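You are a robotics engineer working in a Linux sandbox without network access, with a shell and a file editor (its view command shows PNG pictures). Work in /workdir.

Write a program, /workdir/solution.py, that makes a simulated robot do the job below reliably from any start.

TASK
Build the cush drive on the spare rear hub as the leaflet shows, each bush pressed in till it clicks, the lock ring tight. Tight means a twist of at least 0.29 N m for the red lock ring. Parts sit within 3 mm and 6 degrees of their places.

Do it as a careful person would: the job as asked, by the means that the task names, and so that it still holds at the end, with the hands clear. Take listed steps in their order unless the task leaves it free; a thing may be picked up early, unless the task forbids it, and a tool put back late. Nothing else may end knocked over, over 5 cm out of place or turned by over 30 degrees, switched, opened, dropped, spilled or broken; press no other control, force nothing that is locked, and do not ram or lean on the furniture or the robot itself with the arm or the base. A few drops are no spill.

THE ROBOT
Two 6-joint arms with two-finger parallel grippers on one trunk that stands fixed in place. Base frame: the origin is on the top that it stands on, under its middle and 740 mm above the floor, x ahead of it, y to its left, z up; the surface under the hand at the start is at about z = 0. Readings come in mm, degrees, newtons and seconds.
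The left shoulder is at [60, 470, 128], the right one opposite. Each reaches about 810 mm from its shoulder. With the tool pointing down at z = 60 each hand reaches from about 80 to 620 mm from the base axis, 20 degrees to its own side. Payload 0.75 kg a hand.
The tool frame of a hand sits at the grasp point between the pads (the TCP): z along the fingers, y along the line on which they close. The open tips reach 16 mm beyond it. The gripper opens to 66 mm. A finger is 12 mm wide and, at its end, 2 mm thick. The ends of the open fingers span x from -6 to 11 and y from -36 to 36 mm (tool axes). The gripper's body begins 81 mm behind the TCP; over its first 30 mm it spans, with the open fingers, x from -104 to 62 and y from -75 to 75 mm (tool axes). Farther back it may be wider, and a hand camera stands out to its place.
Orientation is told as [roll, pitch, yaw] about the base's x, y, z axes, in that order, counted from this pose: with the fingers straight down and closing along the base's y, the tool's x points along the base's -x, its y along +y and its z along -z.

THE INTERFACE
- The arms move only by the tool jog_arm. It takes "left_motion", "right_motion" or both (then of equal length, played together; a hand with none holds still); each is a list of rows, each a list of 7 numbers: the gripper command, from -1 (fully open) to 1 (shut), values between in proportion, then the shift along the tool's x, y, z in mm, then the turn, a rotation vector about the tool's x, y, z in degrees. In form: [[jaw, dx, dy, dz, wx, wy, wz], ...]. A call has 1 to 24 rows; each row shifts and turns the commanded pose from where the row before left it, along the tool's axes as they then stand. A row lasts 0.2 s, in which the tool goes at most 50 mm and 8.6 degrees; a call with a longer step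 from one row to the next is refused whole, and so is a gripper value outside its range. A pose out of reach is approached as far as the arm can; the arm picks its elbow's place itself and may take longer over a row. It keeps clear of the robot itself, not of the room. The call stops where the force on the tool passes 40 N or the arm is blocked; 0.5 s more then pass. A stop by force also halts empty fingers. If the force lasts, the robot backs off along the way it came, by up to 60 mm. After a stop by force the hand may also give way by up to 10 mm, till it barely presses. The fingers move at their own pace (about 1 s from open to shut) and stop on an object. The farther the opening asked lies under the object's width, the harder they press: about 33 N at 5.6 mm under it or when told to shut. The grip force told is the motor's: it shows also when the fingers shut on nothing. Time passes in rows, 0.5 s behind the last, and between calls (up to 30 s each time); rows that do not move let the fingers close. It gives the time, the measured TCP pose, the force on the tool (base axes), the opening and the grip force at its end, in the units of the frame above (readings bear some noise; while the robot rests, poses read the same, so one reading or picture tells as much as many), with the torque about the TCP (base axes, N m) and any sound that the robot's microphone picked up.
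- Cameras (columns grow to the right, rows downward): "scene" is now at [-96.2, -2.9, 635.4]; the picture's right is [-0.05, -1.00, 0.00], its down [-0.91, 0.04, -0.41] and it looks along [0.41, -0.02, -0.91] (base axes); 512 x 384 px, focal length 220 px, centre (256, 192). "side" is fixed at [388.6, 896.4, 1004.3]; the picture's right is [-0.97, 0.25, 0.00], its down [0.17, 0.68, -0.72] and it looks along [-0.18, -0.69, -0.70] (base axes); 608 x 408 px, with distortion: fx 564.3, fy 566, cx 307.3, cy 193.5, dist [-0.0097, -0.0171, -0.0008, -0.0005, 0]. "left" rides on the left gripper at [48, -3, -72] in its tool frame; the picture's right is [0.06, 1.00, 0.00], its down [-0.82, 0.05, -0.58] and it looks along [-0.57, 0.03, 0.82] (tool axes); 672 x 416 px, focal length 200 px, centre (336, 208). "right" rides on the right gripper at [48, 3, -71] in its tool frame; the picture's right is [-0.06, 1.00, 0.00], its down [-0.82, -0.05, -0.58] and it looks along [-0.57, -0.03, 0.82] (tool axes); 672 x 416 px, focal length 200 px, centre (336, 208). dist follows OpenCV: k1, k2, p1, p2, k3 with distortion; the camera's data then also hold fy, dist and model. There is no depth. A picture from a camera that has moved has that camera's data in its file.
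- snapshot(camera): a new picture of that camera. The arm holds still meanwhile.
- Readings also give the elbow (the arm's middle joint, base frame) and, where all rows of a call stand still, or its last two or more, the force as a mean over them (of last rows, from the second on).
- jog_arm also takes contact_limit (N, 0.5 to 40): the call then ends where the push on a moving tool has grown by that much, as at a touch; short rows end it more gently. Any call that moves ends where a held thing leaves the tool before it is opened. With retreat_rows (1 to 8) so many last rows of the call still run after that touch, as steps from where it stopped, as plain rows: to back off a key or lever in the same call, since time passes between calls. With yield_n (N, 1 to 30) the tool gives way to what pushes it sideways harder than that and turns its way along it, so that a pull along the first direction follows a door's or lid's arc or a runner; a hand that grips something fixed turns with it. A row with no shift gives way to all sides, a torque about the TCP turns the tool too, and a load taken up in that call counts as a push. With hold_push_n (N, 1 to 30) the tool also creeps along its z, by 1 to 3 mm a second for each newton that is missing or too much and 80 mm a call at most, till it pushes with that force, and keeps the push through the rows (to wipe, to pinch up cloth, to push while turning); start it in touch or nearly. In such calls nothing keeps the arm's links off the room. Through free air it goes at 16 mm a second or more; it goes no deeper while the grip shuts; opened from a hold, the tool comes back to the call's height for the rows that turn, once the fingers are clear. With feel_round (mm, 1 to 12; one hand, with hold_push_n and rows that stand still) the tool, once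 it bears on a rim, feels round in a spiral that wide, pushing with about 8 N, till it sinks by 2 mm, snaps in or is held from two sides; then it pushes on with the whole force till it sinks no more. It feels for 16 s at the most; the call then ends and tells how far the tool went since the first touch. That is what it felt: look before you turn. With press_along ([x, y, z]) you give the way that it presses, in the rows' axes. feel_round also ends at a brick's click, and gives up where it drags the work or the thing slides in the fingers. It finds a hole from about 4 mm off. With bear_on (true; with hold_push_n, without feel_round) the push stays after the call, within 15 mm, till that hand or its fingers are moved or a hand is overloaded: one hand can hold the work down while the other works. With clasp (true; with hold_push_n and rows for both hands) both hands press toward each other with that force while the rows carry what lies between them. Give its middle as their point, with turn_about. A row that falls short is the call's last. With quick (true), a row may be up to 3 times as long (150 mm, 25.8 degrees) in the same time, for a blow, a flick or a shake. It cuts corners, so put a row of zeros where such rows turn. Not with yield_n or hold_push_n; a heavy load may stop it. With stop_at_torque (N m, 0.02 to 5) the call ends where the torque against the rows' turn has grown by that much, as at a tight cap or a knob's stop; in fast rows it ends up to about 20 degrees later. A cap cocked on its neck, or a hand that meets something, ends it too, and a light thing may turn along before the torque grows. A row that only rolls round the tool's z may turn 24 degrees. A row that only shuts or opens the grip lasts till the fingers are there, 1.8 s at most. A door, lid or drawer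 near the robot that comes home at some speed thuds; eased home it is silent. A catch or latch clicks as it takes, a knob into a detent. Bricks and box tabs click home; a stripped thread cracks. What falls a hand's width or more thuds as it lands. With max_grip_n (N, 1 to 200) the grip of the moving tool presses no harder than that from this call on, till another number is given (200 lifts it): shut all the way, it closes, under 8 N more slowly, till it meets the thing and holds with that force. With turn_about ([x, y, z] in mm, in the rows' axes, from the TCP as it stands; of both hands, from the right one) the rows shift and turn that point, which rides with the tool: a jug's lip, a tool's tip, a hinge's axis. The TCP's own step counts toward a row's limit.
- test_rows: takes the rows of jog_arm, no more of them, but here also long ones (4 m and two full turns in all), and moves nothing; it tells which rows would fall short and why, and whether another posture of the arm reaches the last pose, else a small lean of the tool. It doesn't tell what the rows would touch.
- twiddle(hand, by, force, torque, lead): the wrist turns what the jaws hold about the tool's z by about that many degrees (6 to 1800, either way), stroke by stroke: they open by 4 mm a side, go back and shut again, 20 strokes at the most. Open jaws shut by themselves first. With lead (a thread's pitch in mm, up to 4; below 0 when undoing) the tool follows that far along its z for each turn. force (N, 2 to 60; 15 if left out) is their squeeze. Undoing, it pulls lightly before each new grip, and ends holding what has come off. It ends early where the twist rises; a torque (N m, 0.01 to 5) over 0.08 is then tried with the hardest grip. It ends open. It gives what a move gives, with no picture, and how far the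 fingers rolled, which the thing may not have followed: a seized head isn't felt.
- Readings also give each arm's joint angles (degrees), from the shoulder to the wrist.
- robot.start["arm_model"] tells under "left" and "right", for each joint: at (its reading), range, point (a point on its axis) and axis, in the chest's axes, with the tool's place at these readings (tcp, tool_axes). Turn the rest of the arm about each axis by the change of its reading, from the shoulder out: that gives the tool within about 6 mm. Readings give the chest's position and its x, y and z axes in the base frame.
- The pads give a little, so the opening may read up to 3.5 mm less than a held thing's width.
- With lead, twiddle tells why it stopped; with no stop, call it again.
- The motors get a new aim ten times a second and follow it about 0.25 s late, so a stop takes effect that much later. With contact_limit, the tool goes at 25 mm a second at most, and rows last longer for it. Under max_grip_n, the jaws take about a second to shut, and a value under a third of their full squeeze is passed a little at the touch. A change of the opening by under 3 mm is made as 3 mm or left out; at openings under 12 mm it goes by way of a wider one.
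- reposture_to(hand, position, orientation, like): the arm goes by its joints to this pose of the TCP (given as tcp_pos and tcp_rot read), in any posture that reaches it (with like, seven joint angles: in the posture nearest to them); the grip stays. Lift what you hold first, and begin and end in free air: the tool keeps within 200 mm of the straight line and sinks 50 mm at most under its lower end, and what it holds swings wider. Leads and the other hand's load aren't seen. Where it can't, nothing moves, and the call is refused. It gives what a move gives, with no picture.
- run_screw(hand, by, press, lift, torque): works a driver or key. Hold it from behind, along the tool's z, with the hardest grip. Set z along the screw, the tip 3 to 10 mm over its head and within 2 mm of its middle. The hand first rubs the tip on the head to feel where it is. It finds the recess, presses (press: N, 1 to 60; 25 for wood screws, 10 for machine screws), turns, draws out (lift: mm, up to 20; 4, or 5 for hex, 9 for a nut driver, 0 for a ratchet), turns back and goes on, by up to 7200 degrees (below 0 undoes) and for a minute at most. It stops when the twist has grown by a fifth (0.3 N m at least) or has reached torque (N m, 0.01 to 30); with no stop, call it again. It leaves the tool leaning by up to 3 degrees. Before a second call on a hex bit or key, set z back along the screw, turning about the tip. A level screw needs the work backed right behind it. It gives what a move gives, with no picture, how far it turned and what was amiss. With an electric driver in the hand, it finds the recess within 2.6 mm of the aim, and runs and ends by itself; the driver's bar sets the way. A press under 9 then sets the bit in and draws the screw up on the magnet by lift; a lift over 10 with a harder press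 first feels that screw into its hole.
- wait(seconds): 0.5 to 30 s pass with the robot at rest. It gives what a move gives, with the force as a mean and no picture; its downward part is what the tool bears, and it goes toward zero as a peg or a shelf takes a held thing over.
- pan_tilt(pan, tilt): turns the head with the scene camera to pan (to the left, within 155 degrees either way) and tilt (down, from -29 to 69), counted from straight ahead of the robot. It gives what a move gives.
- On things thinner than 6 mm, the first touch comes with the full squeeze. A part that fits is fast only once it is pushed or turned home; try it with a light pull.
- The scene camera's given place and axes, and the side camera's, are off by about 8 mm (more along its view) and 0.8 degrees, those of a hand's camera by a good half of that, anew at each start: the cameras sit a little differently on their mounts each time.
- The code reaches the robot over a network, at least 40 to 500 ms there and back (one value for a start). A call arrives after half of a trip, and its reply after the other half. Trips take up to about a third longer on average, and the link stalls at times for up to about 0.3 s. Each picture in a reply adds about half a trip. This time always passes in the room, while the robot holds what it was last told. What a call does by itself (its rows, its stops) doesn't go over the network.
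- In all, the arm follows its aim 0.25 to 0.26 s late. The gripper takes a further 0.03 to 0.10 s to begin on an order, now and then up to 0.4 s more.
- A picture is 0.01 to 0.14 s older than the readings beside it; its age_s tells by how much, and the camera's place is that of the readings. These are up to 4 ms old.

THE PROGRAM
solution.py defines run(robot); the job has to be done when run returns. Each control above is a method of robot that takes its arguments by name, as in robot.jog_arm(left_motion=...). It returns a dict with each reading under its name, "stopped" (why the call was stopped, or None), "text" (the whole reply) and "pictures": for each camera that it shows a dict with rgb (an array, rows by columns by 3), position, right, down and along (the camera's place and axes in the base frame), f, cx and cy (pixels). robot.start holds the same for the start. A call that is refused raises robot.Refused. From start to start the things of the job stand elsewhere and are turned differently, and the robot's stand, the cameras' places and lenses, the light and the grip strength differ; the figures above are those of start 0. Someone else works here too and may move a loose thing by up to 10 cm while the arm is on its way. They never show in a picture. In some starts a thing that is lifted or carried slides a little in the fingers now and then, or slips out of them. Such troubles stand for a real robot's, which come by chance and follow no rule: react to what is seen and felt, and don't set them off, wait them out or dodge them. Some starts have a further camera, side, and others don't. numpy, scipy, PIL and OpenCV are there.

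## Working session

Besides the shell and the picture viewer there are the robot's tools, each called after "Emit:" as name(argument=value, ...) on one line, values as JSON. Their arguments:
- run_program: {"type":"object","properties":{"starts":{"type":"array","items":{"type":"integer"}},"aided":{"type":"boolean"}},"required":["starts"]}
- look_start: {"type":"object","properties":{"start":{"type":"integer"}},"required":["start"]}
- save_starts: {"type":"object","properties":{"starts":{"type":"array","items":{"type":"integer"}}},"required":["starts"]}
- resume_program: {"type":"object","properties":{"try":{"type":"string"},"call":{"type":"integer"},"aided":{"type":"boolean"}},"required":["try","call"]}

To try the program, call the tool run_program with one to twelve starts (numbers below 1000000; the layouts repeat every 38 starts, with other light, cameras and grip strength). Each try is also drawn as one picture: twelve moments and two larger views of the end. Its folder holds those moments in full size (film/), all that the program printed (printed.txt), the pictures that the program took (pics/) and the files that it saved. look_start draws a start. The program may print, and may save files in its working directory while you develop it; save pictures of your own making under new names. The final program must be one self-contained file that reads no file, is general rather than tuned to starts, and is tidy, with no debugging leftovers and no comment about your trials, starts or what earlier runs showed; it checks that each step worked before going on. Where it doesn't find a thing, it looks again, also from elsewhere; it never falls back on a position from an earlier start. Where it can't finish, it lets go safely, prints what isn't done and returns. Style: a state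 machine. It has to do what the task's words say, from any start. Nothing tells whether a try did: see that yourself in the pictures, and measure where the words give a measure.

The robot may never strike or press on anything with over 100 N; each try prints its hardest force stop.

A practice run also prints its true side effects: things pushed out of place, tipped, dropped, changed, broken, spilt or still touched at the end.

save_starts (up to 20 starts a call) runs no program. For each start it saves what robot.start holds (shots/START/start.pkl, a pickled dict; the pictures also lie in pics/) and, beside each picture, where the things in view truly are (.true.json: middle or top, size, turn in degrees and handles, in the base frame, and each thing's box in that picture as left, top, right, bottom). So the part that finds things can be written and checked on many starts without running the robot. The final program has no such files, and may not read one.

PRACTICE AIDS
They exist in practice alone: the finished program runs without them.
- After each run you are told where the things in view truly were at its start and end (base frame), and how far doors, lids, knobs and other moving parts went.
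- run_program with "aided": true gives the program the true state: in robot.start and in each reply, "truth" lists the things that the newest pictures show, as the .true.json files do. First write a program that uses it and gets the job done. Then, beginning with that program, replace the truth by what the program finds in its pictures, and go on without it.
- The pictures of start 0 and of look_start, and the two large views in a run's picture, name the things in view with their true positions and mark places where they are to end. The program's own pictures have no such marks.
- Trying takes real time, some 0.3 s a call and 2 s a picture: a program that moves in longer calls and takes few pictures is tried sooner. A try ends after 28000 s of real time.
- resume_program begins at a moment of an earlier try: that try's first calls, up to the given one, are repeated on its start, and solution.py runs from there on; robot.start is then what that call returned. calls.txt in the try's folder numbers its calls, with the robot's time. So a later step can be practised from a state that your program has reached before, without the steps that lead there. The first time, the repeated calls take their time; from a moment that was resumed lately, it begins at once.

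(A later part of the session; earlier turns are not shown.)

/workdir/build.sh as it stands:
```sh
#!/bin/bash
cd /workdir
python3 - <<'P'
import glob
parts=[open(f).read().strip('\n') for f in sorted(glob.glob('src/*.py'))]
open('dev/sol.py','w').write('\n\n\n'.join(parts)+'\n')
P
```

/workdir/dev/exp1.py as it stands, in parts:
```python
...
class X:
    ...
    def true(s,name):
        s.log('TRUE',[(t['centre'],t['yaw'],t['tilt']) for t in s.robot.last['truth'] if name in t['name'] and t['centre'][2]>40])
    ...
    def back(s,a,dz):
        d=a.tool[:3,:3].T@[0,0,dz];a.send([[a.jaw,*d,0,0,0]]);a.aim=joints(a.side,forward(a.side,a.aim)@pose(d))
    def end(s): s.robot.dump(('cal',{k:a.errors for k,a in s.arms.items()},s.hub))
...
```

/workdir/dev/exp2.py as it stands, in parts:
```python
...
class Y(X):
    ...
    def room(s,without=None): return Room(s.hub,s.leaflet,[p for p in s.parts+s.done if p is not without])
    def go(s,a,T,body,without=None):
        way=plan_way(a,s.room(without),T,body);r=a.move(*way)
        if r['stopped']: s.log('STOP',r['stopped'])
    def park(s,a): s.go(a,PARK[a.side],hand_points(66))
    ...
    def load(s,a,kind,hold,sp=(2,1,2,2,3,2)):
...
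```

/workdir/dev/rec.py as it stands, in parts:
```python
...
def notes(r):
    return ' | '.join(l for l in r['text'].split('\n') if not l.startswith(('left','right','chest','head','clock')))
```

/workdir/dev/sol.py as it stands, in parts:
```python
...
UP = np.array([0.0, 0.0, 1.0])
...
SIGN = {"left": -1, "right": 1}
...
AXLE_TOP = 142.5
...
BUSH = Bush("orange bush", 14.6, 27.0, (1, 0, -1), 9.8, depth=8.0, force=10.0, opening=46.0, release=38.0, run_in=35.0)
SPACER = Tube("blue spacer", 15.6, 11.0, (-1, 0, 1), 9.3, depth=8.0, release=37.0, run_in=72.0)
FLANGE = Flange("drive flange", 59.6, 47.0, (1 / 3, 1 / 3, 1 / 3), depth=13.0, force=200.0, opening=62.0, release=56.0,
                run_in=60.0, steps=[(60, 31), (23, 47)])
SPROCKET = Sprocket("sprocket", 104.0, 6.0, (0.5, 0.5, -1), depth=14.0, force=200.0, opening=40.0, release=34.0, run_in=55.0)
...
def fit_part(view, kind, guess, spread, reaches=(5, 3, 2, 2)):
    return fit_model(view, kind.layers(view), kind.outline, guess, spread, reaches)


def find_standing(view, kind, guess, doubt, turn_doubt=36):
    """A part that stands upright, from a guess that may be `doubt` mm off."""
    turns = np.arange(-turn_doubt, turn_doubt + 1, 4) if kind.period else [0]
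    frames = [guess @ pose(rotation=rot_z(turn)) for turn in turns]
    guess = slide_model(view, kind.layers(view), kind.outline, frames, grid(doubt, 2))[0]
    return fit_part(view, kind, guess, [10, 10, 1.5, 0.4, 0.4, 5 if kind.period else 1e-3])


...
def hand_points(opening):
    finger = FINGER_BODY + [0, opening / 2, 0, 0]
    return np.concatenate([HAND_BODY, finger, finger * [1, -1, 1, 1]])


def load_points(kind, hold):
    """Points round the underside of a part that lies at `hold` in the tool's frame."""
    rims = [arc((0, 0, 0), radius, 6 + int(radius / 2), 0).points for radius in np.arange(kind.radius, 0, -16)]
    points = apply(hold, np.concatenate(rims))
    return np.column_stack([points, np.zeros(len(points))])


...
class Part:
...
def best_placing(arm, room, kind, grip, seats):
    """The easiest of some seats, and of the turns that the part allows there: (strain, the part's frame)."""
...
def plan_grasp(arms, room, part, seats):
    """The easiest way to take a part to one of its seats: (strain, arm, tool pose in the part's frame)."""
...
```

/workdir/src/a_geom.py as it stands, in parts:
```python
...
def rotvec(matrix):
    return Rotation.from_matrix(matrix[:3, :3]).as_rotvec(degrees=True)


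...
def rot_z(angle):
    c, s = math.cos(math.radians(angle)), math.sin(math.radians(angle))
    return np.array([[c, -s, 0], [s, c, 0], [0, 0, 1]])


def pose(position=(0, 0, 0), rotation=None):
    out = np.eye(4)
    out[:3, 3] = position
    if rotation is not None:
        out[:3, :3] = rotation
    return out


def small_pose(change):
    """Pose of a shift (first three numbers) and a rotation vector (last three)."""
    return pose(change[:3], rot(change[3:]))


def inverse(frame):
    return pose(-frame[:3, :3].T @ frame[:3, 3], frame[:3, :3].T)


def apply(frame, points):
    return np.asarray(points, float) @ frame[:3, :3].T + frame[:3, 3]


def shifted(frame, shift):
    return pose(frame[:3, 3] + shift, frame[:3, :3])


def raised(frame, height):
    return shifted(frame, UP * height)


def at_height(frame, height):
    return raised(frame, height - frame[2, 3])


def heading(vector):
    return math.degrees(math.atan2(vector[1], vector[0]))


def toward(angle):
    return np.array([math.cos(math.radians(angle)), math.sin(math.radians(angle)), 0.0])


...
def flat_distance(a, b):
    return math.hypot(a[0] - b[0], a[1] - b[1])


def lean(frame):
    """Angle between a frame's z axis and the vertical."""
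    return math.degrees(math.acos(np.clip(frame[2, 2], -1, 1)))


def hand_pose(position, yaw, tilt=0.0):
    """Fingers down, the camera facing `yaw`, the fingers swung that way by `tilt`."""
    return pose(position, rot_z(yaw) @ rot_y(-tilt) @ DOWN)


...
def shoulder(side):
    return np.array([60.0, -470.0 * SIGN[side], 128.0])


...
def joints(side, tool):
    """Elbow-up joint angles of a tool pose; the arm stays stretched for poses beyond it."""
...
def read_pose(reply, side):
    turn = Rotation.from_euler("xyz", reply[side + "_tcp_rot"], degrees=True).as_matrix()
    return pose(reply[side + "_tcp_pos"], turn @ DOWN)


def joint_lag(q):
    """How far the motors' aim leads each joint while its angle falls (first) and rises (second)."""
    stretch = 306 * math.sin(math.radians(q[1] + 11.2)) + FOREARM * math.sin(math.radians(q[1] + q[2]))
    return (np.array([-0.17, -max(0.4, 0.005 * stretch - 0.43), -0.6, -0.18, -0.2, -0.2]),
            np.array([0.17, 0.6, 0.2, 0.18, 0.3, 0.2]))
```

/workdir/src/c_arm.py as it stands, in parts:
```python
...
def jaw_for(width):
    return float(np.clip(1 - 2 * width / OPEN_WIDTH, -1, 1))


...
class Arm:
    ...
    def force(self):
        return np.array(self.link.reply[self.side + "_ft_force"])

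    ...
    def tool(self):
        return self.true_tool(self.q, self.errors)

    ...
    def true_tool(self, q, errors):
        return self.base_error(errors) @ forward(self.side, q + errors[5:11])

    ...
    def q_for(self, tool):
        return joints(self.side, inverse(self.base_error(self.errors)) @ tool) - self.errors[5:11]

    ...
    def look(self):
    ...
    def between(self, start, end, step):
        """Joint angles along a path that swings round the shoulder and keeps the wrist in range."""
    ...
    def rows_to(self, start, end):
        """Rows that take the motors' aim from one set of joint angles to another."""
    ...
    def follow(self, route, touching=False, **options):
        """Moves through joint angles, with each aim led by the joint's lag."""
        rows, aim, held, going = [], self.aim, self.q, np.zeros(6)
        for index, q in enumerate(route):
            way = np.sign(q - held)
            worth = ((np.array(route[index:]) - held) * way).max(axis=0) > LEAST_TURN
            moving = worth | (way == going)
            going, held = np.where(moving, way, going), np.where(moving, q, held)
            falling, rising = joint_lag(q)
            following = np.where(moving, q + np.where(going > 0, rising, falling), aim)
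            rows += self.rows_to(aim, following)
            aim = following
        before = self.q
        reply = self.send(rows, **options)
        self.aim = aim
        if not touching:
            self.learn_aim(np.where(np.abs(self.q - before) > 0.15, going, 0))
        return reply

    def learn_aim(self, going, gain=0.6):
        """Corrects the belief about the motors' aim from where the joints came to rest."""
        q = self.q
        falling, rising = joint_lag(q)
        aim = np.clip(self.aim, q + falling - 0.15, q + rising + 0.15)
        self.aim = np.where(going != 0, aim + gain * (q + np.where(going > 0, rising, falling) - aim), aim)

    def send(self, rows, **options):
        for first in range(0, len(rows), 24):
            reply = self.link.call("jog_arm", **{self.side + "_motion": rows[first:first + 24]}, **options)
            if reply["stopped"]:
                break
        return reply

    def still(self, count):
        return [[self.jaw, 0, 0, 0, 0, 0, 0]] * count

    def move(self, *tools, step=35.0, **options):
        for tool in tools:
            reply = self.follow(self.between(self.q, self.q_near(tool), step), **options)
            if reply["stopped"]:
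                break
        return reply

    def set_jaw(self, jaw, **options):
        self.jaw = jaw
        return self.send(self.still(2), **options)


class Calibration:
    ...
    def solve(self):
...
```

View /workdir/start0/pics/000_scene.png

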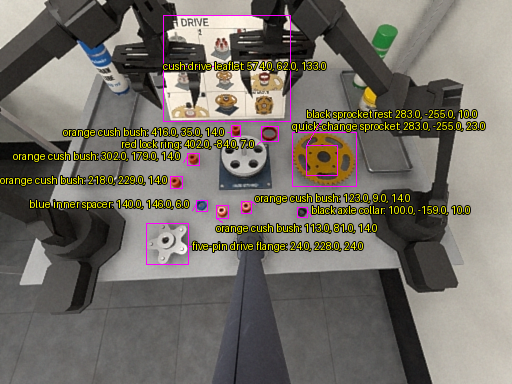

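```bash
cd /workdir; python3 - <<'P'
s=open('src/c_arm.py').read()
s=s.replace('''        self.aim = aim
        if not touching:
            self.learn_aim(np.where(np.abs(self.q - before) > 0.15, going, 0))
        return reply
''','''        self.aim = self.q if reply["stopped"] else aim
        if not touching and not reply["stopped"]:
            self.learn_aim(np.where(np.abs(self.q - before) > 0.15, going, 0))
        return reply

    def nudge(self, shift=(0, 0, 0), turn=0.0, about=None, rest=1):
        """Shifts the motors' aim and turns it about an upright line, wherever the tool is held back."""
        aimed = self.true_tool(self.aim, self.errors)
        pivot = pose(aimed[:3, 3] if about is None else about)
        aim = self.q_for(shifted(pivot @ pose(rotation=rot_z(turn)) @ inverse(pivot) @ aimed, shift))
        reply = self.send(self.rows_to(self.aim, aim) + self.still(rest))
        self.aim = self.q if reply["stopped"] else aim
        return reply

    def relax(self):
        """Takes the push off by bringing the motors' aim back to where the joints stand."""
        q = self.q
        aim = np.clip(self.aim, *[q + 0.5 * lag for lag in joint_lag(q)])
        self.send(self.rows_to(self.aim, aim) + self.still(1))
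        self.aim = aim
''')
open('src/c_arm.py','w').write(s)
P
./build.sh
cat > dev/exp3.py <<'P'
from exp2 import *
class Z(Y):
    def err(s,a,T,tag=''):
        E=a.tool;n=notes(s.link.reply);n=' | '.join(x for x in n.split(' | ') if not x.startswith('stops so far'))
        s.log(tag,E[:3,3]-T[:3,3],rotvec(E[:3,:3]@T[:3,:3].T),a.force,'w%.1f'%a.width,s.link.reply['stopped'] or '',n)
    def approach(s,a,T,tag='hover'):
        for k in range(3):
            a.move(raised(T,7),T);s.err(a,T,tag);E=a.tool
            if flat_distance(E[:3,3],T[:3,3])<1.2: break
            a.move(raised(T,18))
    def pick(s,part,seats):
        kind=part.kind;c,a,g=plan_grasp(s.arms.values(),s.room(part),part,seats)
        for b in s.arms.values():
            if b is not a and flat_distance(b.tool[:3,3],PARK[b.side][:3,3])>30: s.park(b)
        a.jaw=jaw_for(kind.opening)
        G=part.frame@g;V=raised(G,(kind.depth+32) if kind.radius<40 else 60)
        if kind is SPROCKET: V=hand_pose([*(part.place+15*toward(heading(part.place-shoulder(a.side))))[:2],120],heading(part.place-shoulder(a.side)))
        s.go(a,V,hand_points(66));v=a.look();f=find_standing(v,kind,part.frame,20)
        s.log('found',kind.name,a.side,f.frame[:3,3],round(heading(f.frame[:,0]),1),'%.2f'%f.share);part.frame=pose(f.frame[:3,3],rot_z(heading(f.frame[:,0])))
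        c,a,g=plan_grasp([a],s.room(part),part,seats);G=part.frame@g
        if kind.period or np.linalg.norm(rotvec(inverse(a.tool)@G))>20: s.go(a,raised(G,kind.depth+28),hand_points(kind.opening))
        s.approach(a,raised(G,kind.depth+10),'pre')
        v=a.look();f=fit_part(v,kind,part.frame,[3,3,1.5,.4,.4,2 if kind.period else 1e-3]);s.log('again',f.frame[:3,3]-part.place,'%.2f'%f.share,'tilt',180-lean(g))
        part.frame=pose(f.frame[:3,3],rot_z(heading(f.frame[:,0])));G=part.frame@g
        a.move(raised(G,5),G);s.err(a,G,'at');hold=inverse(a.tool)@part.frame
        a.set_jaw(1,max_grip_n=kind.force);s.err(a,G,'grip')
        a.move(raised(a.tool,25));s.err(a,raised(G,25),'lift');s.parts.remove(part)
        hold[1,3]=0;return a,hold
    def bring(s,a,kind,hold,seats,above,look=True):
        c,F=best_placing(a,s.room(),kind,inverse(hold),seats)
        T=at_height(F,above)@inverse(hold);body=np.r_[hand_points(a.width),load_points(kind,hold)]
        s.go(a,raised(T,20),body)
        if look: hold=s.load(a,kind,hold)
        T=at_height(F,above)@inverse(hold);s.approach(a,T);return F,hold
    def down(s,a,F,hold,z,tag='down',touching=True,**kw):
        T=at_height(F,z)@inverse(hold);a.move(T,touching=touching,step=12,**kw);s.err(a,T,tag+' %.0f'%z)
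    def press(s,a,F,hold,n,step=5,most=9):
        T=F@inverse(hold)
        for k in range(most):
            r=a.nudge(-UP*step);s.err(a,T,'press')
            if 'snap' in r['text'] or r['stopped'] or a.force[2]>n: break
    def leave(s,a,kind,F,up=30):
        a.relax();s.log('eased',a.force)
        a.set_jaw(jaw_for(kind.release),max_grip_n=200);T=raised(a.tool,up);a.move(T);s.err(a,T,'left');s.done.append(Part(kind,F))
        a.jaw=-1;a.move(raised(T,10));v=a.look();f=fit_part(v,kind,F,[3,3,4,2,2,3 if kind.period else 1e-3],(8,5,3,2))
        s.log('seat',f.frame[:3,3]-F[:3,3],rotvec(inverse(F)@f.frame),'%.2f'%f.share);s.true(kind.name.split()[-1] if kind is not SPROCKET else 'quick')
    def bushes(s):
        bs=sorted([p for p in s.parts if p.kind is BUSH],key=lambda p:-max(flat_distance(p.place,shoulder(x)) for x in SIGN))
        for p in bs:
            a,hold=s.pick(p,s.pockets)
            F,hold=s.bring(a,BUSH,hold,s.pockets,86);s.pockets=[x for x in s.pockets if flat_distance(x[:3,3],F[:3,3])>5]
            s.down(a,F,hold,72);s.down(a,F,hold,62)
            a.set_jaw(1,max_grip_n=200);s.press(a,F,hold,32)
            s.leave(a,BUSH,F)
    def part(s,kind): return [p for p in s.parts if p.kind is kind][0]
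P
cat > solution.py <<'P'
import sys; sys.path.insert(0,'/workdir/dev')
from exp3 import *
def run(robot):
    robot=Rec(robot,('009',52))
    x=Z(robot);x.end()
    x.bushes()
    S=[at_height(x.hub,77)]
    a,hold=x.pick(x.part(SPACER),S);hold=x.load(a,SPACER,hold)
    F,hold=x.bring(a,SPACER,hold,S,AXLE_TOP+9,look=False)
    for z in (135,110,85,80): x.down(a,F,hold,z)
    x.leave(a,SPACER,F,70)
    S=[at_height(x.hub,72.5)]
    a,hold=x.pick(x.part(FLANGE),S);hold=x.load(a,FLANGE,hold)
    F,hold=x.bring(a,FLANGE,hold,S,AXLE_TOP+9)
    for z in (135,120,100,93): x.down(a,F,hold,z)
    hold=x.load(a,FLANGE,hold)
    for z in (84,76,70): x.down(a,F,hold,z)
    x.press(a,F,hold,15)
    x.leave(a,FLANGE,F,50)
P
```

```text
(no output)
```

Emit:
resume_program(try="009_start24", call=52, aided=true)

```text
start 24: the program ran to its end; ended at 395 s after 219 calls; force stops 0; side effects: none; picture: runs/013_start24/film.png
truly, at the start (base frame, mm): blue inner spacer middle [323.0, 353.0, 6.0], turned 27.0 degrees; five-pin drive flange middle [379.0, 153.0, 24.0], turned 116.0 degrees; quick-change sprocket middle [354.0, -251.0, 23.0], turned -90.0 degrees; black axle collar middle [440.0, -24.0, 10.0], turned 146.0 degrees; orange cush bush middle [158.0, 11.0, 14.0], turned 116.0 degrees; orange cush bush middle [230.0, 144.0, 14.0], turned 137.0 degrees; orange cush bush middle [66.0, 111.0, 14.0], turned 143.0 degrees; orange cush bush middle [94.0, 51.0, 14.0], turned -37.0 degrees; orange cush bush middle [110.0, 164.0, 14.0], turned 68.0 degrees; red lock ring middle [94.0, -73.0, 7.0], turned -46.0 degrees; awning hub grease tin middle [477.0, -506.0, 34.0], turned -94.0 degrees; steel drip pan middle [422.0, -497.0, 10.0], turned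 -94.0 degrees; awning contact spray can middle [597.0, -509.0, 107.0], turned -94.0 degrees; black sprocket rest middle [354.0, -251.0, 10.0], turned -100.0 degrees; cush drive leaflet middle [613.0, 71.0, 133.0], turned -93.0 degrees; steel drip pan middle [489.0, 461.0, 10.0], turned -94.0 degrees
truly, at the end (base frame, mm): blue inner spacer middle [261.0, -5.0, 84.0], turned -12.0 degrees; five-pin drive flange middle [257.0, -7.0, 97.0], turned 122.0 degrees; quick-change sprocket middle [354.0, -251.0, 23.0], turned -90.0 degrees; black axle collar middle [440.0, -24.0, 10.0], turned 146.0 degrees; orange cush bush middle [307.0, -8.0, 77.0], turned 93.0 degrees; orange cush bush middle [226.0, 25.0, 76.0], turned 151.0 degrees; orange cush bush middle [222.0, -29.0, 76.0], turned -117.0 degrees; orange cush bush middle [272.0, -49.0, 76.0], turned -21.0 degrees; orange cush bush middle [278.0, 38.0, 77.0], turned 43.0 degrees; red lock ring middle [94.0, -73.0, 7.0], turned -46.0 degrees; steel drip pan middle [422.0, -497.0, 10.0], turned -94.0 degrees; black sprocket rest middle [354.0, -251.0, 10.0], turned -100.0 degrees; awning hub grease tin middle [477.0, -506.0, 34.0], turned -94.0 degrees; awning contact spray can middle [597.0, -509.0, 107.0], turned -94.0 degrees; cush drive leaflet middle [613.0, 71.0, 133.0], turned -93.0 degrees
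```

```bash
cd /workdir; cat runs/013_start24/log.txt | sed 's/  */ /g' | cut -c1-150 | tail -n +15
```

```text
[57] found orange bush left [233.69 143.44 -0.11] 137.0 1.00
[59] pre [ 0.49 0.02 -0.44] [-0. -0.07 0.16] [ 0.1 -1.2 3.9] w45.9 
[60] again [ 0.13 -0.05 -0.57] 0.98 tilt 0.0
[62] at [ 1.38 0.63 -0.69] [-0.03 0.22 -0.19] [-0.5 0.4 3.3] w45.9 
[63] grip [-0.24 0.54 -2.71] [ 0.2 0.2 -0.19] [ 0.8 -1.6 2.1] w27.1 
[64] lift [-0.23 0.7 -4.86] [ 0.36 0.29 -0.39] [ 0.5 -0.9 -5.3] w26.7 
[68] load [ 0.65 0.2 35. ] moved [-1.13 0.2 0.68] [ 0.16 1.17 -0. ] share 0.89 57 w 26.7
[70] hover [-0.1 0.63 1.45] [-0.14 -0.3 0.11] [ 4.4 -12. 0. ] w26.7 
[71] down 72 [ 0.32 -0.16 -0.13] [-0.27 -0.32 0.15] [ 0.4 -1.7 2.7] w26.7 
[72] down 62 [ 0.4 -0.25 -0.2 ] [-0.33 -0.26 0.24] [-0.1 -1. 3.6] w27.1 
[74] press [ 0.53 -0.55 -2.29] [-0.47 -0.25 0.26] [ 0.4 -1. 15.1] w27.1 
[75] press [ 0.05 -0.45 -3.48] [-0.68 -0.31 0.39] [-1.5 1.6 18.9] w27.1 heard: snap
[76] eased [ 0.6 -1.7 12. ]
[78] left [2.98 0.93 1.51] [-0.06 -0.36 0.14] [ 0.9 -4.3 -2.5] w38.0 
[80] seat [ 1.01 -1.76 -1.42] [2.05 3.7 0. ] 0.67
[80] TRUE [([226.0, 25.0, 76.0], 151.0, 0)]
[84] found orange bush left [113.55 162.65 -0.06] 68.0 1.00
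[86] pre [ 0.15 0.42 -0.55] [ 0.09 -0.09 -0.18] [-0.9 -1.8 3.7] w45.9 
[87] again [ 0.08 -0.09 -0.53] 0.99 tilt 0.0
[89] at [ 0.89 -0.47 -0.27] [ 0.09 -0.11 -0.01] [ 0.2 -0.6 3.2] w45.9 
[90] grip [ 0.8 -0.47 -0.57] [ 0.09 -0.11 -0.01] [-0.7 0.9 3.2] w27.1 
[91] lift [ 0.41 -0.72 -3.1 ] [ 0.15 0.05 -0.32] [-1.1 -2.6 -3.8] w26.7 
[97] load [ 2.16 -0.15 36.71] moved [-0.39 -0.15 1.98] [0.32 1.32 0. ] share 0.95 61 w 26.7
[99] hover [ 0.64 -0.12 0.38] [-0.04 0.02 0.15] [ 4.3 -10.3 0.4] w26.7 
[100] down 72 [-1.37 -1.31 0.09] [-0.29 -0.14 -0.19] [ 3.4 -2.1 8.3] w26.7 
[101] down 62 [-0.16 0. 5.07] [-0.19 -0.18 -0.05] [-1.2 3.2 11.1] w26.4 
[103] press [0.62 1.02 2.84] [ 0. -0.24 -0.04] [-1.9 5.7 19. ] w23.1 
[104] press [0.26 1.6 1.9 ] [-0.5 -0.2 0.11] [-2.2 5.6 22.6] w23.1 
[105] press [0.18 1.6 1.82] [-0.72 -0.24 0.13] [-4.2 9.5 30.2] w23.4 
[106] press [0.32 1.42 1.14] [-1.19 -0.41 0.17] [-4.9 9.4 32.6] w23.4 
[107] eased [-1.5 3.2 1. ]
[109] left [-1.49 1.34 -2.09] [-0.21 0.1 -0.13] [-0.1 -0.9 -3.3] w38.0 
[111] seat [-0.54 1.89 10.93] [-4.74 9.15 -0.03] 1.00
[111] TRUE [([226.0, 25.0, 76.0], 151.0, 0), ([279.0, 40.0, 86.0], 46.0, 15)]
[115] found orange bush left [ 70.63 109. 0.16] 143.0 1.00
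[117] pre [-0.06 0.23 -1.01] [-0.01 -0.11 0.01] [-0.1 -0.4 4.1] w45.9 
[118] again [-0.06 0.11 -0.35] 0.99 tilt 0.0
[120] at [-0.87 0.55 -1.01] [ 0.04 0. -0.24] [-0.2 -1. 3.3] w45.9 
[121] grip [-1.34 0.21 -1.78] [-0.02 0.19 -0.43] [0.8 0.8 2.5] w28.1 
[122] lift [-1.2 0.68 -3.34] [ 0.14 0.15 -0.14] [-0.8 -0.7 -4.6] w27.7 
[128] load [ 1.08 0.15 35.69] moved [-0.23 0.15 1.7 ] [-0.04 1.64 -0. ] share 0.89 58 w 27.7
[130] hover [ 0.37 0.84 -0.8 ] [ 0.22 -0.04 0.21] [ 4.5 -14.8 0.5] w27.7 
[131] down 72 [-0.32 0.16 -2.33] [ 0.12 -0.3 0.36] [ 0.6 -1.2 2.4] w27.7 
[132] down 62 [ 0.3 0.73 -1.55] [-0.15 0.01 -0.04] [ 0.8 -1.3 5.1] w28.4 
[134] press [ 0.42 0.44 -3.25] [-0.33 -0.07 -0.03] [ 2.2 -5.7 15.2] w28.7 heard: snap
[135] eased [ 3.4 -9.6 10.6]
[137] left [-0.49 1.9 0.08] [-0.17 -0.05 0.23] [ 1. -0.1 -4.1] w38.0 
[139] seat [ 2.24 0.78 -0.46] [ 3.5 4.6 -0. ] 0.73
[139] TRUE [([226.0, 25.0, 76.0], 151.0, 0), ([222.0, -29.0, 76.0], -117.0, 0), ([279.0, 40.0, 86.0], 46.0, 15)]
[146] found orange bush right [99.76 49.71 -0.55] -37.0 0.91
[148] pre [ 0.13 -0.46 -3.35] [-0.26 0. -0.04] [ 0.1 -5. 0.3] w45.9 
[149] again [-0.32 -0.14 -0.65] 0.89 tilt 0.0
[151] at [-0.55 0.33 -1.43] [-0.34 0.07 -0.3 ] [-1.6 -1.2 2.5] w45.9 
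[152] grip [-0.55 0.23 -1.63] [-0.34 0.07 -0.3 ] [-0.9 0.6 2.7] w27.1 
[153] lift [-0.28 -0.78 1.07] [-0.37 0.27 -0.27] [-0.3 -2. -4.4] w27.1 
[159] load [ 0.95 0.06 35.58] moved [-0.94 0.06 1.99] [-0.39 1.28 -0. ] share 0.83 54 w 27.1
[161] hover [ 0.02 -0.38 -2.08] [0.02 0.06 0.15] [0. 1.8 3.3] w27.1 
[162] down 72 [0.86 0.77 1.39] [ 0.52 -0.14 0.08] [3.7 4.1 5.6] w26.7 
[163] down 62 [-0.3 0.24 -0.84] [ 0.33 -0.12 -0.19] [1.7 2.9 3.7] w26.7 
[165] press [-0.03 0.97 -1.61] [ 0.33 -0.42 0.02] [-0.1 2.1 8.7] w26.7 
[166] press [-0.13 0.27 -3.4 ] [ 0.43 -0.42 -0.07] [ 1.8 1.2 20. ] w27.1 heard: snap
[167] eased [ 3.6 6.1 11.5]
[169] left [-1.05 -2.45 0.63] [-0.11 -0.11 -0.07] [-0.1 -1.3 -4.3] w38.0 
[171] seat [ 0.31 3.15 -0.89] [ 6.76 1.01 -0.03] 0.60
[171] TRUE [([226.0, 25.0, 76.0], 151.0, 0), ([222.0, -29.0, 76.0], -117.0, 0), ([272.0, -49.0, 76.0], -21.0, 0), ([279.0, 40.0, 86.0], 46.0, 15)]
[177] found orange bush right [164.12 9.25 -0.08] 116.0 0.87
[179] pre [0.12 0.77 0.05] [ 0.23 -0.05 0.15] [0. 2.3 3.4] w45.9 
[180] again [0.09 0.24 0.02] 0.85 tilt 0.0
[182] at [ 0.45 0.11 -0.13] [-0.06 -0.02 0.19] [1.3 3.3 3. ] w45.9 
[183] grip [-0.8 -0.67 -3.27] [-0.47 -0.18 0.09] [-0.3 -4.2 4.6] w26.1 
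[184] lift [-1.53 -0.9 -0.94] [-0.36 -0.01 0.04] [-0.5 -1.6 -4.9] w26.1 
[190] load [ 1.24 0.13 33.71] moved [-0.3 0.13 -1.17] [-0.08 0.46 0. ] share 0.75 48 w 26.1
[192] hover [-0.34 -0.34 2.79] [ 0.29 -0.09 -0.06] [ 6.9 12.4 2.3] w26.1 
[193] down 72 [-0.08 0.3 2.72] [-0.03 0.22 -0.03] [ 2.7 2.5 15. ] w27.1 
[194] down 62 [ 0.4 -0.05 0.04] [ 0.16 0.16 -0.09] [0.5 2.2 4.2] w27.4 
[196] press [ 0.29 -0.03 -1.68] [-0.06 0.13 0.01] [-1.1 -1.8 7.5] w26.7 
[197] press [ 0.28 -0.03 -1.77] [-0.09 0.03 0.01] [-0.8 1.7 19.2] w26.7 
[198] press [ 0.28 -0.12 -1.72] [ 0.16 -0.15 0.01] [-2.6 -2.1 23.2] w26.7 
[199] press [ 0.29 -0.22 -1.57] [ 0.54 -0.28 0.01] [-3.3 -4.1 26.8] w26.7 
[200] press [ 0.19 -0.31 -1.52] [ 0.79 -0.47 0.01] [-5.3 -6.2 31.5] w26.7 
[201] press [ 0.18 -0.4 -1.38] [ 1.05 -0.65 -0.09] [-6. -9.1 38.4] w27.1 
[202] eased [-4.1 -6.5 10.8]
[204] left [-0.7 -1.33 -0.2 ] [-0.1 0.03 0.02] [-0.9 -0.8 -3.5] w38.0 
[206] seat [-2.72 0.81 1.07] [ 4.96 -2.8 -0.02] 0.74
[206] TRUE [([306.0, -7.0, 77.0], 95.0, 0), ([226.0, 25.0, 76.0], 151.0, 0), ([222.0, -29.0, 76.0], -117.0, 0), ([272.0, -49.0, 76.0], -21.0, 0), ([27
[213] found blue spacer left [325.33 352.98 -0.19] 27.0 0.72
[215] pre [ 0.25 -0.85 0.14] [-0.11 -0.12 -0.09] [1. 1.7 4.3] w47.9 
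[216] again [-0.28 0.2 -0.11] 0.81 tilt 0.0
[218] at [-0.42 0.22 -0.23] [ 0.11 -0.01 -0.13] [ 0.4 -0.1 3.7] w47.9 
[219] grip [-0.62 0.33 -0.73] [ 0.12 -0. -0.03] [ 0. -0.2 2.7] w28.7 
[220] lift [-0.49 0.32 -3.4 ] [ 0.23 0.14 -0.34] [ 0.6 0.2 -6.1] w28.7 
[221] load [-0.88 0.04 18.95] moved [-2.39 0.04 0.17] [-0.03 -0.74 -0. ] share 0.90 54 w 28.7
[226] hover [-1.06 0.04 0.33] [0.22 0.08 0.24] [ 6.3 -14. 3.9] w28.7 
[227] down 135 [ 0.37 -0. 0.35] [-0.04 0.11 -0.06] [ 5.7 -14.2 2. ] w28.7 
[228] down 110 [ 0.32 -0.13 1.93] [-0.11 -0.01 -0.1 ] [ 4.5 -10.3 2.5] w28.7 
[229] down 85 [ 0.24 -0.44 -1.71] [ 0.13 -0.18 -0.34] [0.7 0.5 3.5] w28.7 
[230] down 80 [ 0.25 -0.55 -1.69] [ 0.21 -0.05 -0. ] [ 0. -0.2 3.2] w28.7 
[231] eased [-4.3 10.1 -0.6]
[233] left [ 0.91 -1.09 -4.62] [ 0.04 -0.07 0.1 ] [-4.9 11.9 -4.4] w37.0 
[235] seat [-0.04 -1.4 0.03] [-4. 0.05 0.01] 0.50
[235] TRUE [([261.0, -5.0, 84.0], -12.0, 0)]
[239] found drive flange left [387.37 155.68 -0.67] 134.1 0.86
[244] pre [-0.47 0.86 -0.43] [ 0.18 0.02 -0.12] [ 1.2 -1.3 3.4] w61.7 
[245] again [ 0.01 -0.12 0.08] 0.84 tilt 0.0
[247] at [-0.08 -0.38 -0.57] [0.18 0.06 0.04] [ 0.8 -0.3 2.9] w61.7 
[248] grip [-0.76 -0.4 -1.64] [0.08 0.23 0.15] [ 1.9 -1.1 9.4] w43.6 
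[249] lift [-1.47 0.03 -3.78] [ 0.35 0.5 -0.05] [-0.7 -0.8 -5.8] w43.6 
[250] load [ 1.44 0.09 48.38] moved [-0.7 0.09 -1.06] [-0.14 -0.35 0.08] share 0.59 74 w 43.6
[254] load [ 1.41 0.16 48.47] moved [-0.03 0.07 0.09] [-0.15 -0.1 0. ] share 0.65 82 w 43.6
[256] hover [-0.06 -0.1 -1.9 ] [0.15 0.12 0.04] [ 7.8 -16.8 2.2] w43.6 
[257] down 135 [-0.71 -0.47 0.69] [ 0.13 0.15 -0.07] [ 6.5 -15.4 1. ] w43.6 
[258] down 120 [ 0.17 -0.03 1.3 ] [ 0.04 0.25 -0.08] [ 7.5 -16.8 1.3] w43.6 
[259] down 100 [-0.34 0.12 1.15] [ 0.02 -0.01 0.06] [ 7.6 -15.3 0.3] w43.6 
[260] down 93 [-0.56 -0.26 7.6 ] [-0.6 -0.67 -0.05] [ 5.6 -12.9 2.4] w43.6 
[261] load [ 2.15 0.26 48.66] moved [0.74 0.1 0.18] [-0.12 1.1 0.12] share 0.70 87 w 43.6
[262] down 84 [ 0.03 -0. 13.71] [-0.83 -0.6 -0.13] [ 2.8 -8.9 6. ] w43.6 
[263] down 76 [ 0.65 -0.24 7.65] [-0.34 -0.07 0.35] [-0.1 -0.1 10.3] w43.6 
[264] down 70 [ 0.56 -0.36 4.06] [-0.17 0.07 0.83] [0.8 0.1 2. ] w43.6 
[265] press [ 0.17 -1.05 -0.64] [-0.33 -0.07 0.56] [ 1. -3.8 14.1] w43.6 
[266] press [ 0.07 -1.05 -0.75] [-0.48 -0.2 0.58] [ 1.4 -0.5 17.6] w43.6 
[267] eased [-2.6 12.4 -5. ]
[269] left [-0.5 -1.69 4.59] [-0.36 -0.34 -0.27] [-5. 12. -5.] w55.4 
[271] seat [0.12 0.08 0.55] [-0.63 0.36 -0.45] 0.74
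[271] TRUE [([257.0, -7.0, 97.0], 122.0, 1)]
```

```bash
cd /workdir; cat > dev/t25.py <<'P'
from vw import *
np.set_printoptions(suppress=True,precision=2,linewidth=200)
run=sys.argv[1];side=sys.argv[2];lo,hi=int(sys.argv[3]),int(sys.argv[4])
C=[c for c in load(run) if c[0]!='cal']
T=read_pose(C[0][2],side);prev=None
for n,(name,kw,r) in enumerate(C):
    if name=='jog_arm' and side+'_motion' in kw:
        for row in kw[side+'_motion']: T=T@small_pose(row[1:])
        if r['stopped']: T=read_pose(r,side)
        q=joints(side,read_pose(r,side));aim=joints(side,T)
        if lo<=n<=hi: print(n,len(kw[side+'_motion']),'dq',q-prev,'aim-q',aim-q,'daim',aim-pa,'z %.0f'%r[side+'_tcp_pos'][2])
        prev=q;pa=aim
P
cd dev; export OMP_NUM_THREADS=1; python3 t25.py 013 left 95 102;  python3 t25.py 013 left 66 73; python3 t25.py 013 left 126 133; python3 t25.py 013 right 157 164;python3 t25.py 013 right 188 195
```

```text
95 10 dq [ 31.2   35.49 -47.96  -0.64  12.71  -0.11] aim-q [ 0.25  0.99 -1.11  0.04  0.34 -0.03] daim [ 31.17  37.33 -49.12  -0.12  13.12  -0.16] z 139
96 1 dq [ 0.09  0.64 -1.59  0.22  0.88  0.02] aim-q [ 0.16  0.35 -0.05  0.33 -0.54 -0.04] daim [-0.    0.   -0.53  0.52  0.    0.  ] z 141
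98 1 dq [-0.5  -0.92  4.28  0.82 -4.38 -0.37] aim-q [-0.1  -2.    0.44  0.33 -0.59 -0.29] daim [-0.76 -3.26  4.77  0.82 -4.43 -0.61] z 127
99 1 dq [-0.08 -0.07  0.91  0.06 -1.34 -0.03] aim-q [-0.02 -1.91  0.56  0.27 -0.6  -0.26] daim [ 0.    0.01  1.03  0.   -1.35 -0.  ] z 123
100 2 dq [ 0.28  0.36  2.2  -0.02 -2.84 -0.09] aim-q [ 0.05  0.82  0.25  0.3  -0.17 -0.17] daim [ 0.35  3.09  1.89 -0.   -2.41 -0.  ] z 108
101 1 dq [-0.17  0.14  0.75 -0.08 -0.82 -0.01] aim-q [-0.13  1.14  0.71  0.38 -1.01 -0.16] daim [-0.34  0.45  1.21  0.   -1.66 -0.  ] z 103
102 2 dq [-0.05  0.06  0.14 -0.07 -0.13 -0.03] aim-q [-0.08  1.08  0.57  0.45 -0.88 -0.13] daim [0. 0. 0. 0. 0. 0.] z 102
66 4 dq [  6.98  20.26 -29.42  -0.24   9.28  25.16] aim-q [ 0.16  0.43 -0.2   0.3  -0.34  0.54] daim [  7.02  22.21 -29.32   0.01   8.73  25.57] z 140
67 1 dq [-0.14  0.4  -0.58  0.23 -0.07  0.64] aim-q [-0.1   0.03  0.39  0.33 -1.05  0.24] daim [-0.39 -0.    0.01  0.26 -0.78  0.35] z 139
69 1 dq [ 0.26 -1.12  4.02 -0.55 -4.42  0.09] aim-q [ 0.26 -2.24  0.87  0.05 -0.84  0.16] daim [ 0.62 -3.39  4.5  -0.83 -4.21  0.01] z 128
70 1 dq [ 0.15 -0.26  1.52 -0.15 -1.3   0.26] aim-q [ 0.15 -1.96  0.51  0.2  -0.69 -0.09] daim [ 0.04  0.02  1.15 -0.   -1.16 -0.  ] z 122
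71 2 dq [-0.03  0.74  1.85  0.03 -2.72  0.03] aim-q [-0.15  0.63  0.19  0.59 -0.21 -0.32] daim [-0.33  3.33  1.54  0.42 -2.24 -0.19] z 107
72 1 dq [-0.04  0.49  1.18  0.07 -1.71  0.05] aim-q [-0.11  0.64  0.16  0.52 -0.16 -0.37] daim [ 0.    0.5   1.16 -0.   -1.66  0.01] z 96
73 2 dq [ 0.02  0.03  0.17 -0.   -0.2   0.03] aim-q [-0.13  0.61 -0.01  0.53  0.04 -0.4 ] daim [0. 0. 0. 0. 0. 0.] z 95
126 12 dq [ 35.86  51.41 -73.42  -0.68  20.32   0.85] aim-q [ 0.01 -1.32  3.2   0.29 -1.97 -0.03] daim [ 35.49  50.83 -70.25   0.03  18.28   0.32] z 213
127 3 dq [  0.01  -3.    20.9    0.42 -15.68  -0.59] aim-q [ 0.03 -2.73  1.34  0.39 -0.89 -0.33] daim [  0.03  -4.41  19.04   0.52 -14.59  -0.89] z 133
129 1 dq [ 0.52 -0.33  1.77 -1.52 -1.83  0.42] aim-q [ 0.25 -2.77  1.46 -0.14 -1.01  0.52] daim [ 0.74 -0.37  1.89 -2.04 -1.95  1.26] z 127
130 1 dq [ 0.17 -0.08  1.35 -0.3  -1.19  0.68] aim-q [ 0.22 -2.66  1.3   0.02 -1.07  0.27] daim [ 0.14  0.03  1.18 -0.14 -1.25  0.44] z 121
131 2 dq [ 0.18  0.22  2.58 -0.23 -2.97  0.44] aim-q [ 0.06  0.19  0.79  0.25 -0.6  -0.17] daim [ 0.01  3.08  2.08  0.   -2.5  -0.01] z 105
132 1 dq [-0.23 -0.01  1.78  0.37 -1.95 -0.61] aim-q [-0.04  0.47  0.46  0.29 -0.36  0.04] daim [-0.32  0.27  1.44  0.41 -1.71 -0.4 ] z 96
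133 2 dq [ 0.    0.03  0.04 -0.01 -0.17  0.01] aim-q [-0.04  0.44  0.41  0.3  -0.19  0.03] daim [0. 0. 0. 0. 0. 0.] z 95
157 9 dq [ 31.51  34.06 -44.56  -0.53  11.12   0.47] aim-q [ 0.23 -0.56 -0.23  0.66  0.02  0.  ] daim [ 31.72  33.4  -45.34  -0.32  11.23   0.93] z 160
158 1 dq [ 0.28  0.15  3.53  0.14 -4.4   0.24] aim-q [ 0.04 -0.7   1.15  1.   -0.8  -0.26] daim [ 0.09  0.01  4.91  0.49 -5.22 -0.03] z 140
160 1 dq [-0.35 -1.33  4.51  0.34 -4.56 -0.55] aim-q [-0.25 -2.7   0.86  0.9  -0.64 -0.38] daim [-0.64 -3.34  4.22  0.24 -4.41 -0.67] z 127
161 1 dq [-0.06  0.4   1.11 -0.   -1.51 -0.18] aim-q [-0.14 -0.23  0.55  0.9  -0.3  -0.2 ] daim [ 0.04  2.88  0.8   0.   -1.16 -0.  ] z 118
162 1 dq [-0.05  0.37  1.48  0.05 -2.38  0.  ] aim-q [-0.07  0.    0.61  0.85 -0.06  0.21] daim [ 0.02  0.6   1.54  0.01 -2.14  0.41] z 108
163 1 dq [ 0.12  0.53  1.55 -0.08 -1.91  0.42] aim-q [ 0.15 -0.03  0.21  0.53  0.19 -0.2 ] daim [ 0.34  0.5   1.16 -0.4  -1.66 -0.  ] z 95
164 2 dq [ 0.12  0.01  0.08 -0.23 -0.09 -0.02] aim-q [ 0.03 -0.04  0.13  0.76  0.28 -0.18] daim [0. 0. 0. 0. 0. 0.] z 95
188 11 dq [ 30.88  44.42 -62.87  -0.5   18.87   0.66] aim-q [ 0.2   0.33 -1.49  0.62  0.52 -0.02] daim [ 31.31  46.49 -65.12  -0.34  19.58   1.02] z 136
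189 1 dq [ 0.12  0.9  -2.33  0.28  0.89 -0.55] aim-q [ 0.11 -0.03 -0.81  0.84  0.11 -0.05] daim [ 0.04  0.54 -1.66  0.49  0.48 -0.59] z 140
191 1 dq [-0.22 -0.17  2.34  0.3  -2.72 -0.04] aim-q [-0.27 -2.83  0.75  0.98 -0.6  -0.03] daim [-0.6  -2.97  3.89  0.44 -3.43 -0.02] z 130
192 1 dq [-0.09 -0.46  2.38  0.16 -1.69  0.07] aim-q [-0.22 -2.35  0.43  0.88 -0.44 -0.11] daim [-0.04  0.02  2.07  0.07 -1.53 -0.01] z 121
193 2 dq [-0.04  0.8   1.29  0.12 -1.66 -0.1 ] aim-q [-0.12 -0.06  1.21  0.76 -1.2  -0.03] daim [ 0.05  3.09  2.07  0.   -2.42 -0.01] z 107
194 2 dq [-0.08  0.12  2.22  0.04 -2.54 -0.04] aim-q [-0.02 -0.17  0.44  0.33 -0.38  0.01] daim [ 0.01  0.01  1.44 -0.39 -1.71 -0.01] z 95
195 2 dq [ 0.07  0.22 -0.06 -0.14  0.02 -0.02] aim-q [-0.09 -0.39  0.49  0.47 -0.4   0.03] daim [0. 0. 0. 0. 0. 0.] z 93
```

```bash
cd /workdir; cat > solution.py <<'P'
import sys; sys.path.insert(0,'/workdir/dev')
from exp3 import *
def dipped(a,q,point,height):
    q=q.copy()
    for _ in range(3):
        place=apply(a.true_tool(q,a.errors),point)
        q[1]+=math.degrees((place[2]-height)/flat_distance(place,shoulder(a.side)))
    return q
def miss(a,point,target):
    q=dipped(a,a.q,point,target[2]);place=apply(a.true_tool(q,a.errors),point)
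    J=np.stack([(apply(a.true_tool(q+0.01*np.eye(6)[j],a.errors),point)-place)[:2]/0.01 for j in (3,4)],1)
    return (target-place)[:2],np.linalg.solve(J,(target-place)[:2])
def set_aim(a,aim,rest=1):
    a.send(a.rows_to(a.aim,aim)+a.still(rest));a.aim=aim
def run(robot):
    robot=Rec(robot,('009',52))
    x=Z(robot);x.end();hold=pose([0.5,0,35],np.diag([-1,1,-1.]));point=hold[:3,3]
    for a in (x.L,x.R):
        a.jaw=jaw_for(27)
        for k,seat in enumerate(x.pockets):
            c,F=best_placing(a,x.room(),BUSH,inverse(hold),[seat])
            if not np.isfinite(c): continue
            T=at_height(F,77)@inverse(hold);target=apply(T,point)
            x.go(a,raised(T,32),hand_points(27))
            qh=dipped(a,a.q_for(T),point,77+12);a.follow(a.between(a.q,qh,12));a.send(a.still(2))
            q0=a.q
            for i in range(8):
                m,d=miss(a,point,target);x.log(a.side,k,'trim',m,d,'z %.1f'%apply(a.tool,point)[2],'dq',a.q-q0);q0=a.q
                if np.linalg.norm(m)<.4: break
                aim=a.aim.copy();aim[3:5]+=np.where(np.abs(d)>.05,np.sign(d)*np.maximum(np.abs(d),.15),0);set_aim(a,aim)
            for z in (80,74,70):
                aim=a.aim.copy();aim[1]=dipped(a,a.q,point,z)[1]+0.6;set_aim(a,aim)
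                m,d=miss(a,point,target);x.log('   dip',z,m,'z %.1f'%apply(a.tool,point)[2],'dq',a.q-q0);q0=a.q
            a.move(raised(T,40))
        x.park(a)
P
```

```text
(no output)
```

Emit:
resume_program(try="009_start24", call=52)

```text
start 24: the program ran to its end; ended at 286 s after 131 calls; force stops 0; side effects: none; picture: runs/014_start24/film.png
truly, at the start (base frame, mm): blue inner spacer middle [323.0, 353.0, 6.0], turned 27.0 degrees; five-pin drive flange middle [379.0, 153.0, 24.0], turned 116.0 degrees; quick-change sprocket middle [354.0, -251.0, 23.0], turned -90.0 degrees; black axle collar middle [440.0, -24.0, 10.0], turned 146.0 degrees; orange cush bush middle [158.0, 11.0, 14.0], turned 116.0 degrees; orange cush bush middle [230.0, 144.0, 14.0], turned 137.0 degrees; orange cush bush middle [66.0, 111.0, 14.0], turned 143.0 degrees; orange cush bush middle [94.0, 51.0, 14.0], turned -37.0 degrees; orange cush bush middle [110.0, 164.0, 14.0], turned 68.0 degrees; red lock ring middle [94.0, -73.0, 7.0], turned -46.0 degrees; awning hub grease tin middle [477.0, -506.0, 34.0], turned -94.0 degrees; steel drip pan middle [422.0, -497.0, 10.0], turned -94.0 degrees; awning contact spray can middle [597.0, -509.0, 107.0], turned -94.0 degrees; black sprocket rest middle [354.0, -251.0, 10.0], turned -100.0 degrees; cush drive leaflet middle [613.0, 71.0, 133.0], turned -93.0 degrees; steel drip pan middle [489.0, 461.0, 10.0], turned -94.0 degrees
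truly, at the end (base frame, mm): blue inner spacer middle [323.0, 353.0, 6.0], turned 27.0 degrees; five-pin drive flange middle [379.0, 153.0, 24.0], turned 116.0 degrees; quick-change sprocket middle [354.0, -251.0, 23.0], turned -90.0 degrees; black axle collar middle [440.0, -24.0, 10.0], turned 146.0 degrees; orange cush bush middle [158.0, 11.0, 14.0], turned 116.0 degrees; orange cush bush middle [230.0, 144.0, 14.0], turned 137.0 degrees; orange cush bush middle [66.0, 111.0, 14.0], turned 143.0 degrees; orange cush bush middle [94.0, 51.0, 14.0], turned -37.0 degrees; orange cush bush middle [110.0, 164.0, 14.0], turned 68.0 degrees; red lock ring middle [94.0, -73.0, 7.0], turned -46.0 degrees; steel drip pan middle [422.0, -497.0, 10.0], turned -94.0 degrees; black sprocket rest middle [354.0, -251.0, 10.0], turned -100.0 degrees; awning hub grease tin middle [477.0, -506.0, 34.0], turned -94.0 degrees; steel drip pan middle [489.0, 461.0, 10.0], turned -94.0 degrees; awning contact spray can middle [597.0, -509.0, 107.0], turned -94.0 degrees; awning chain lube can middle [663.0, 449.0, 107.0], turned -94.0 degrees
```

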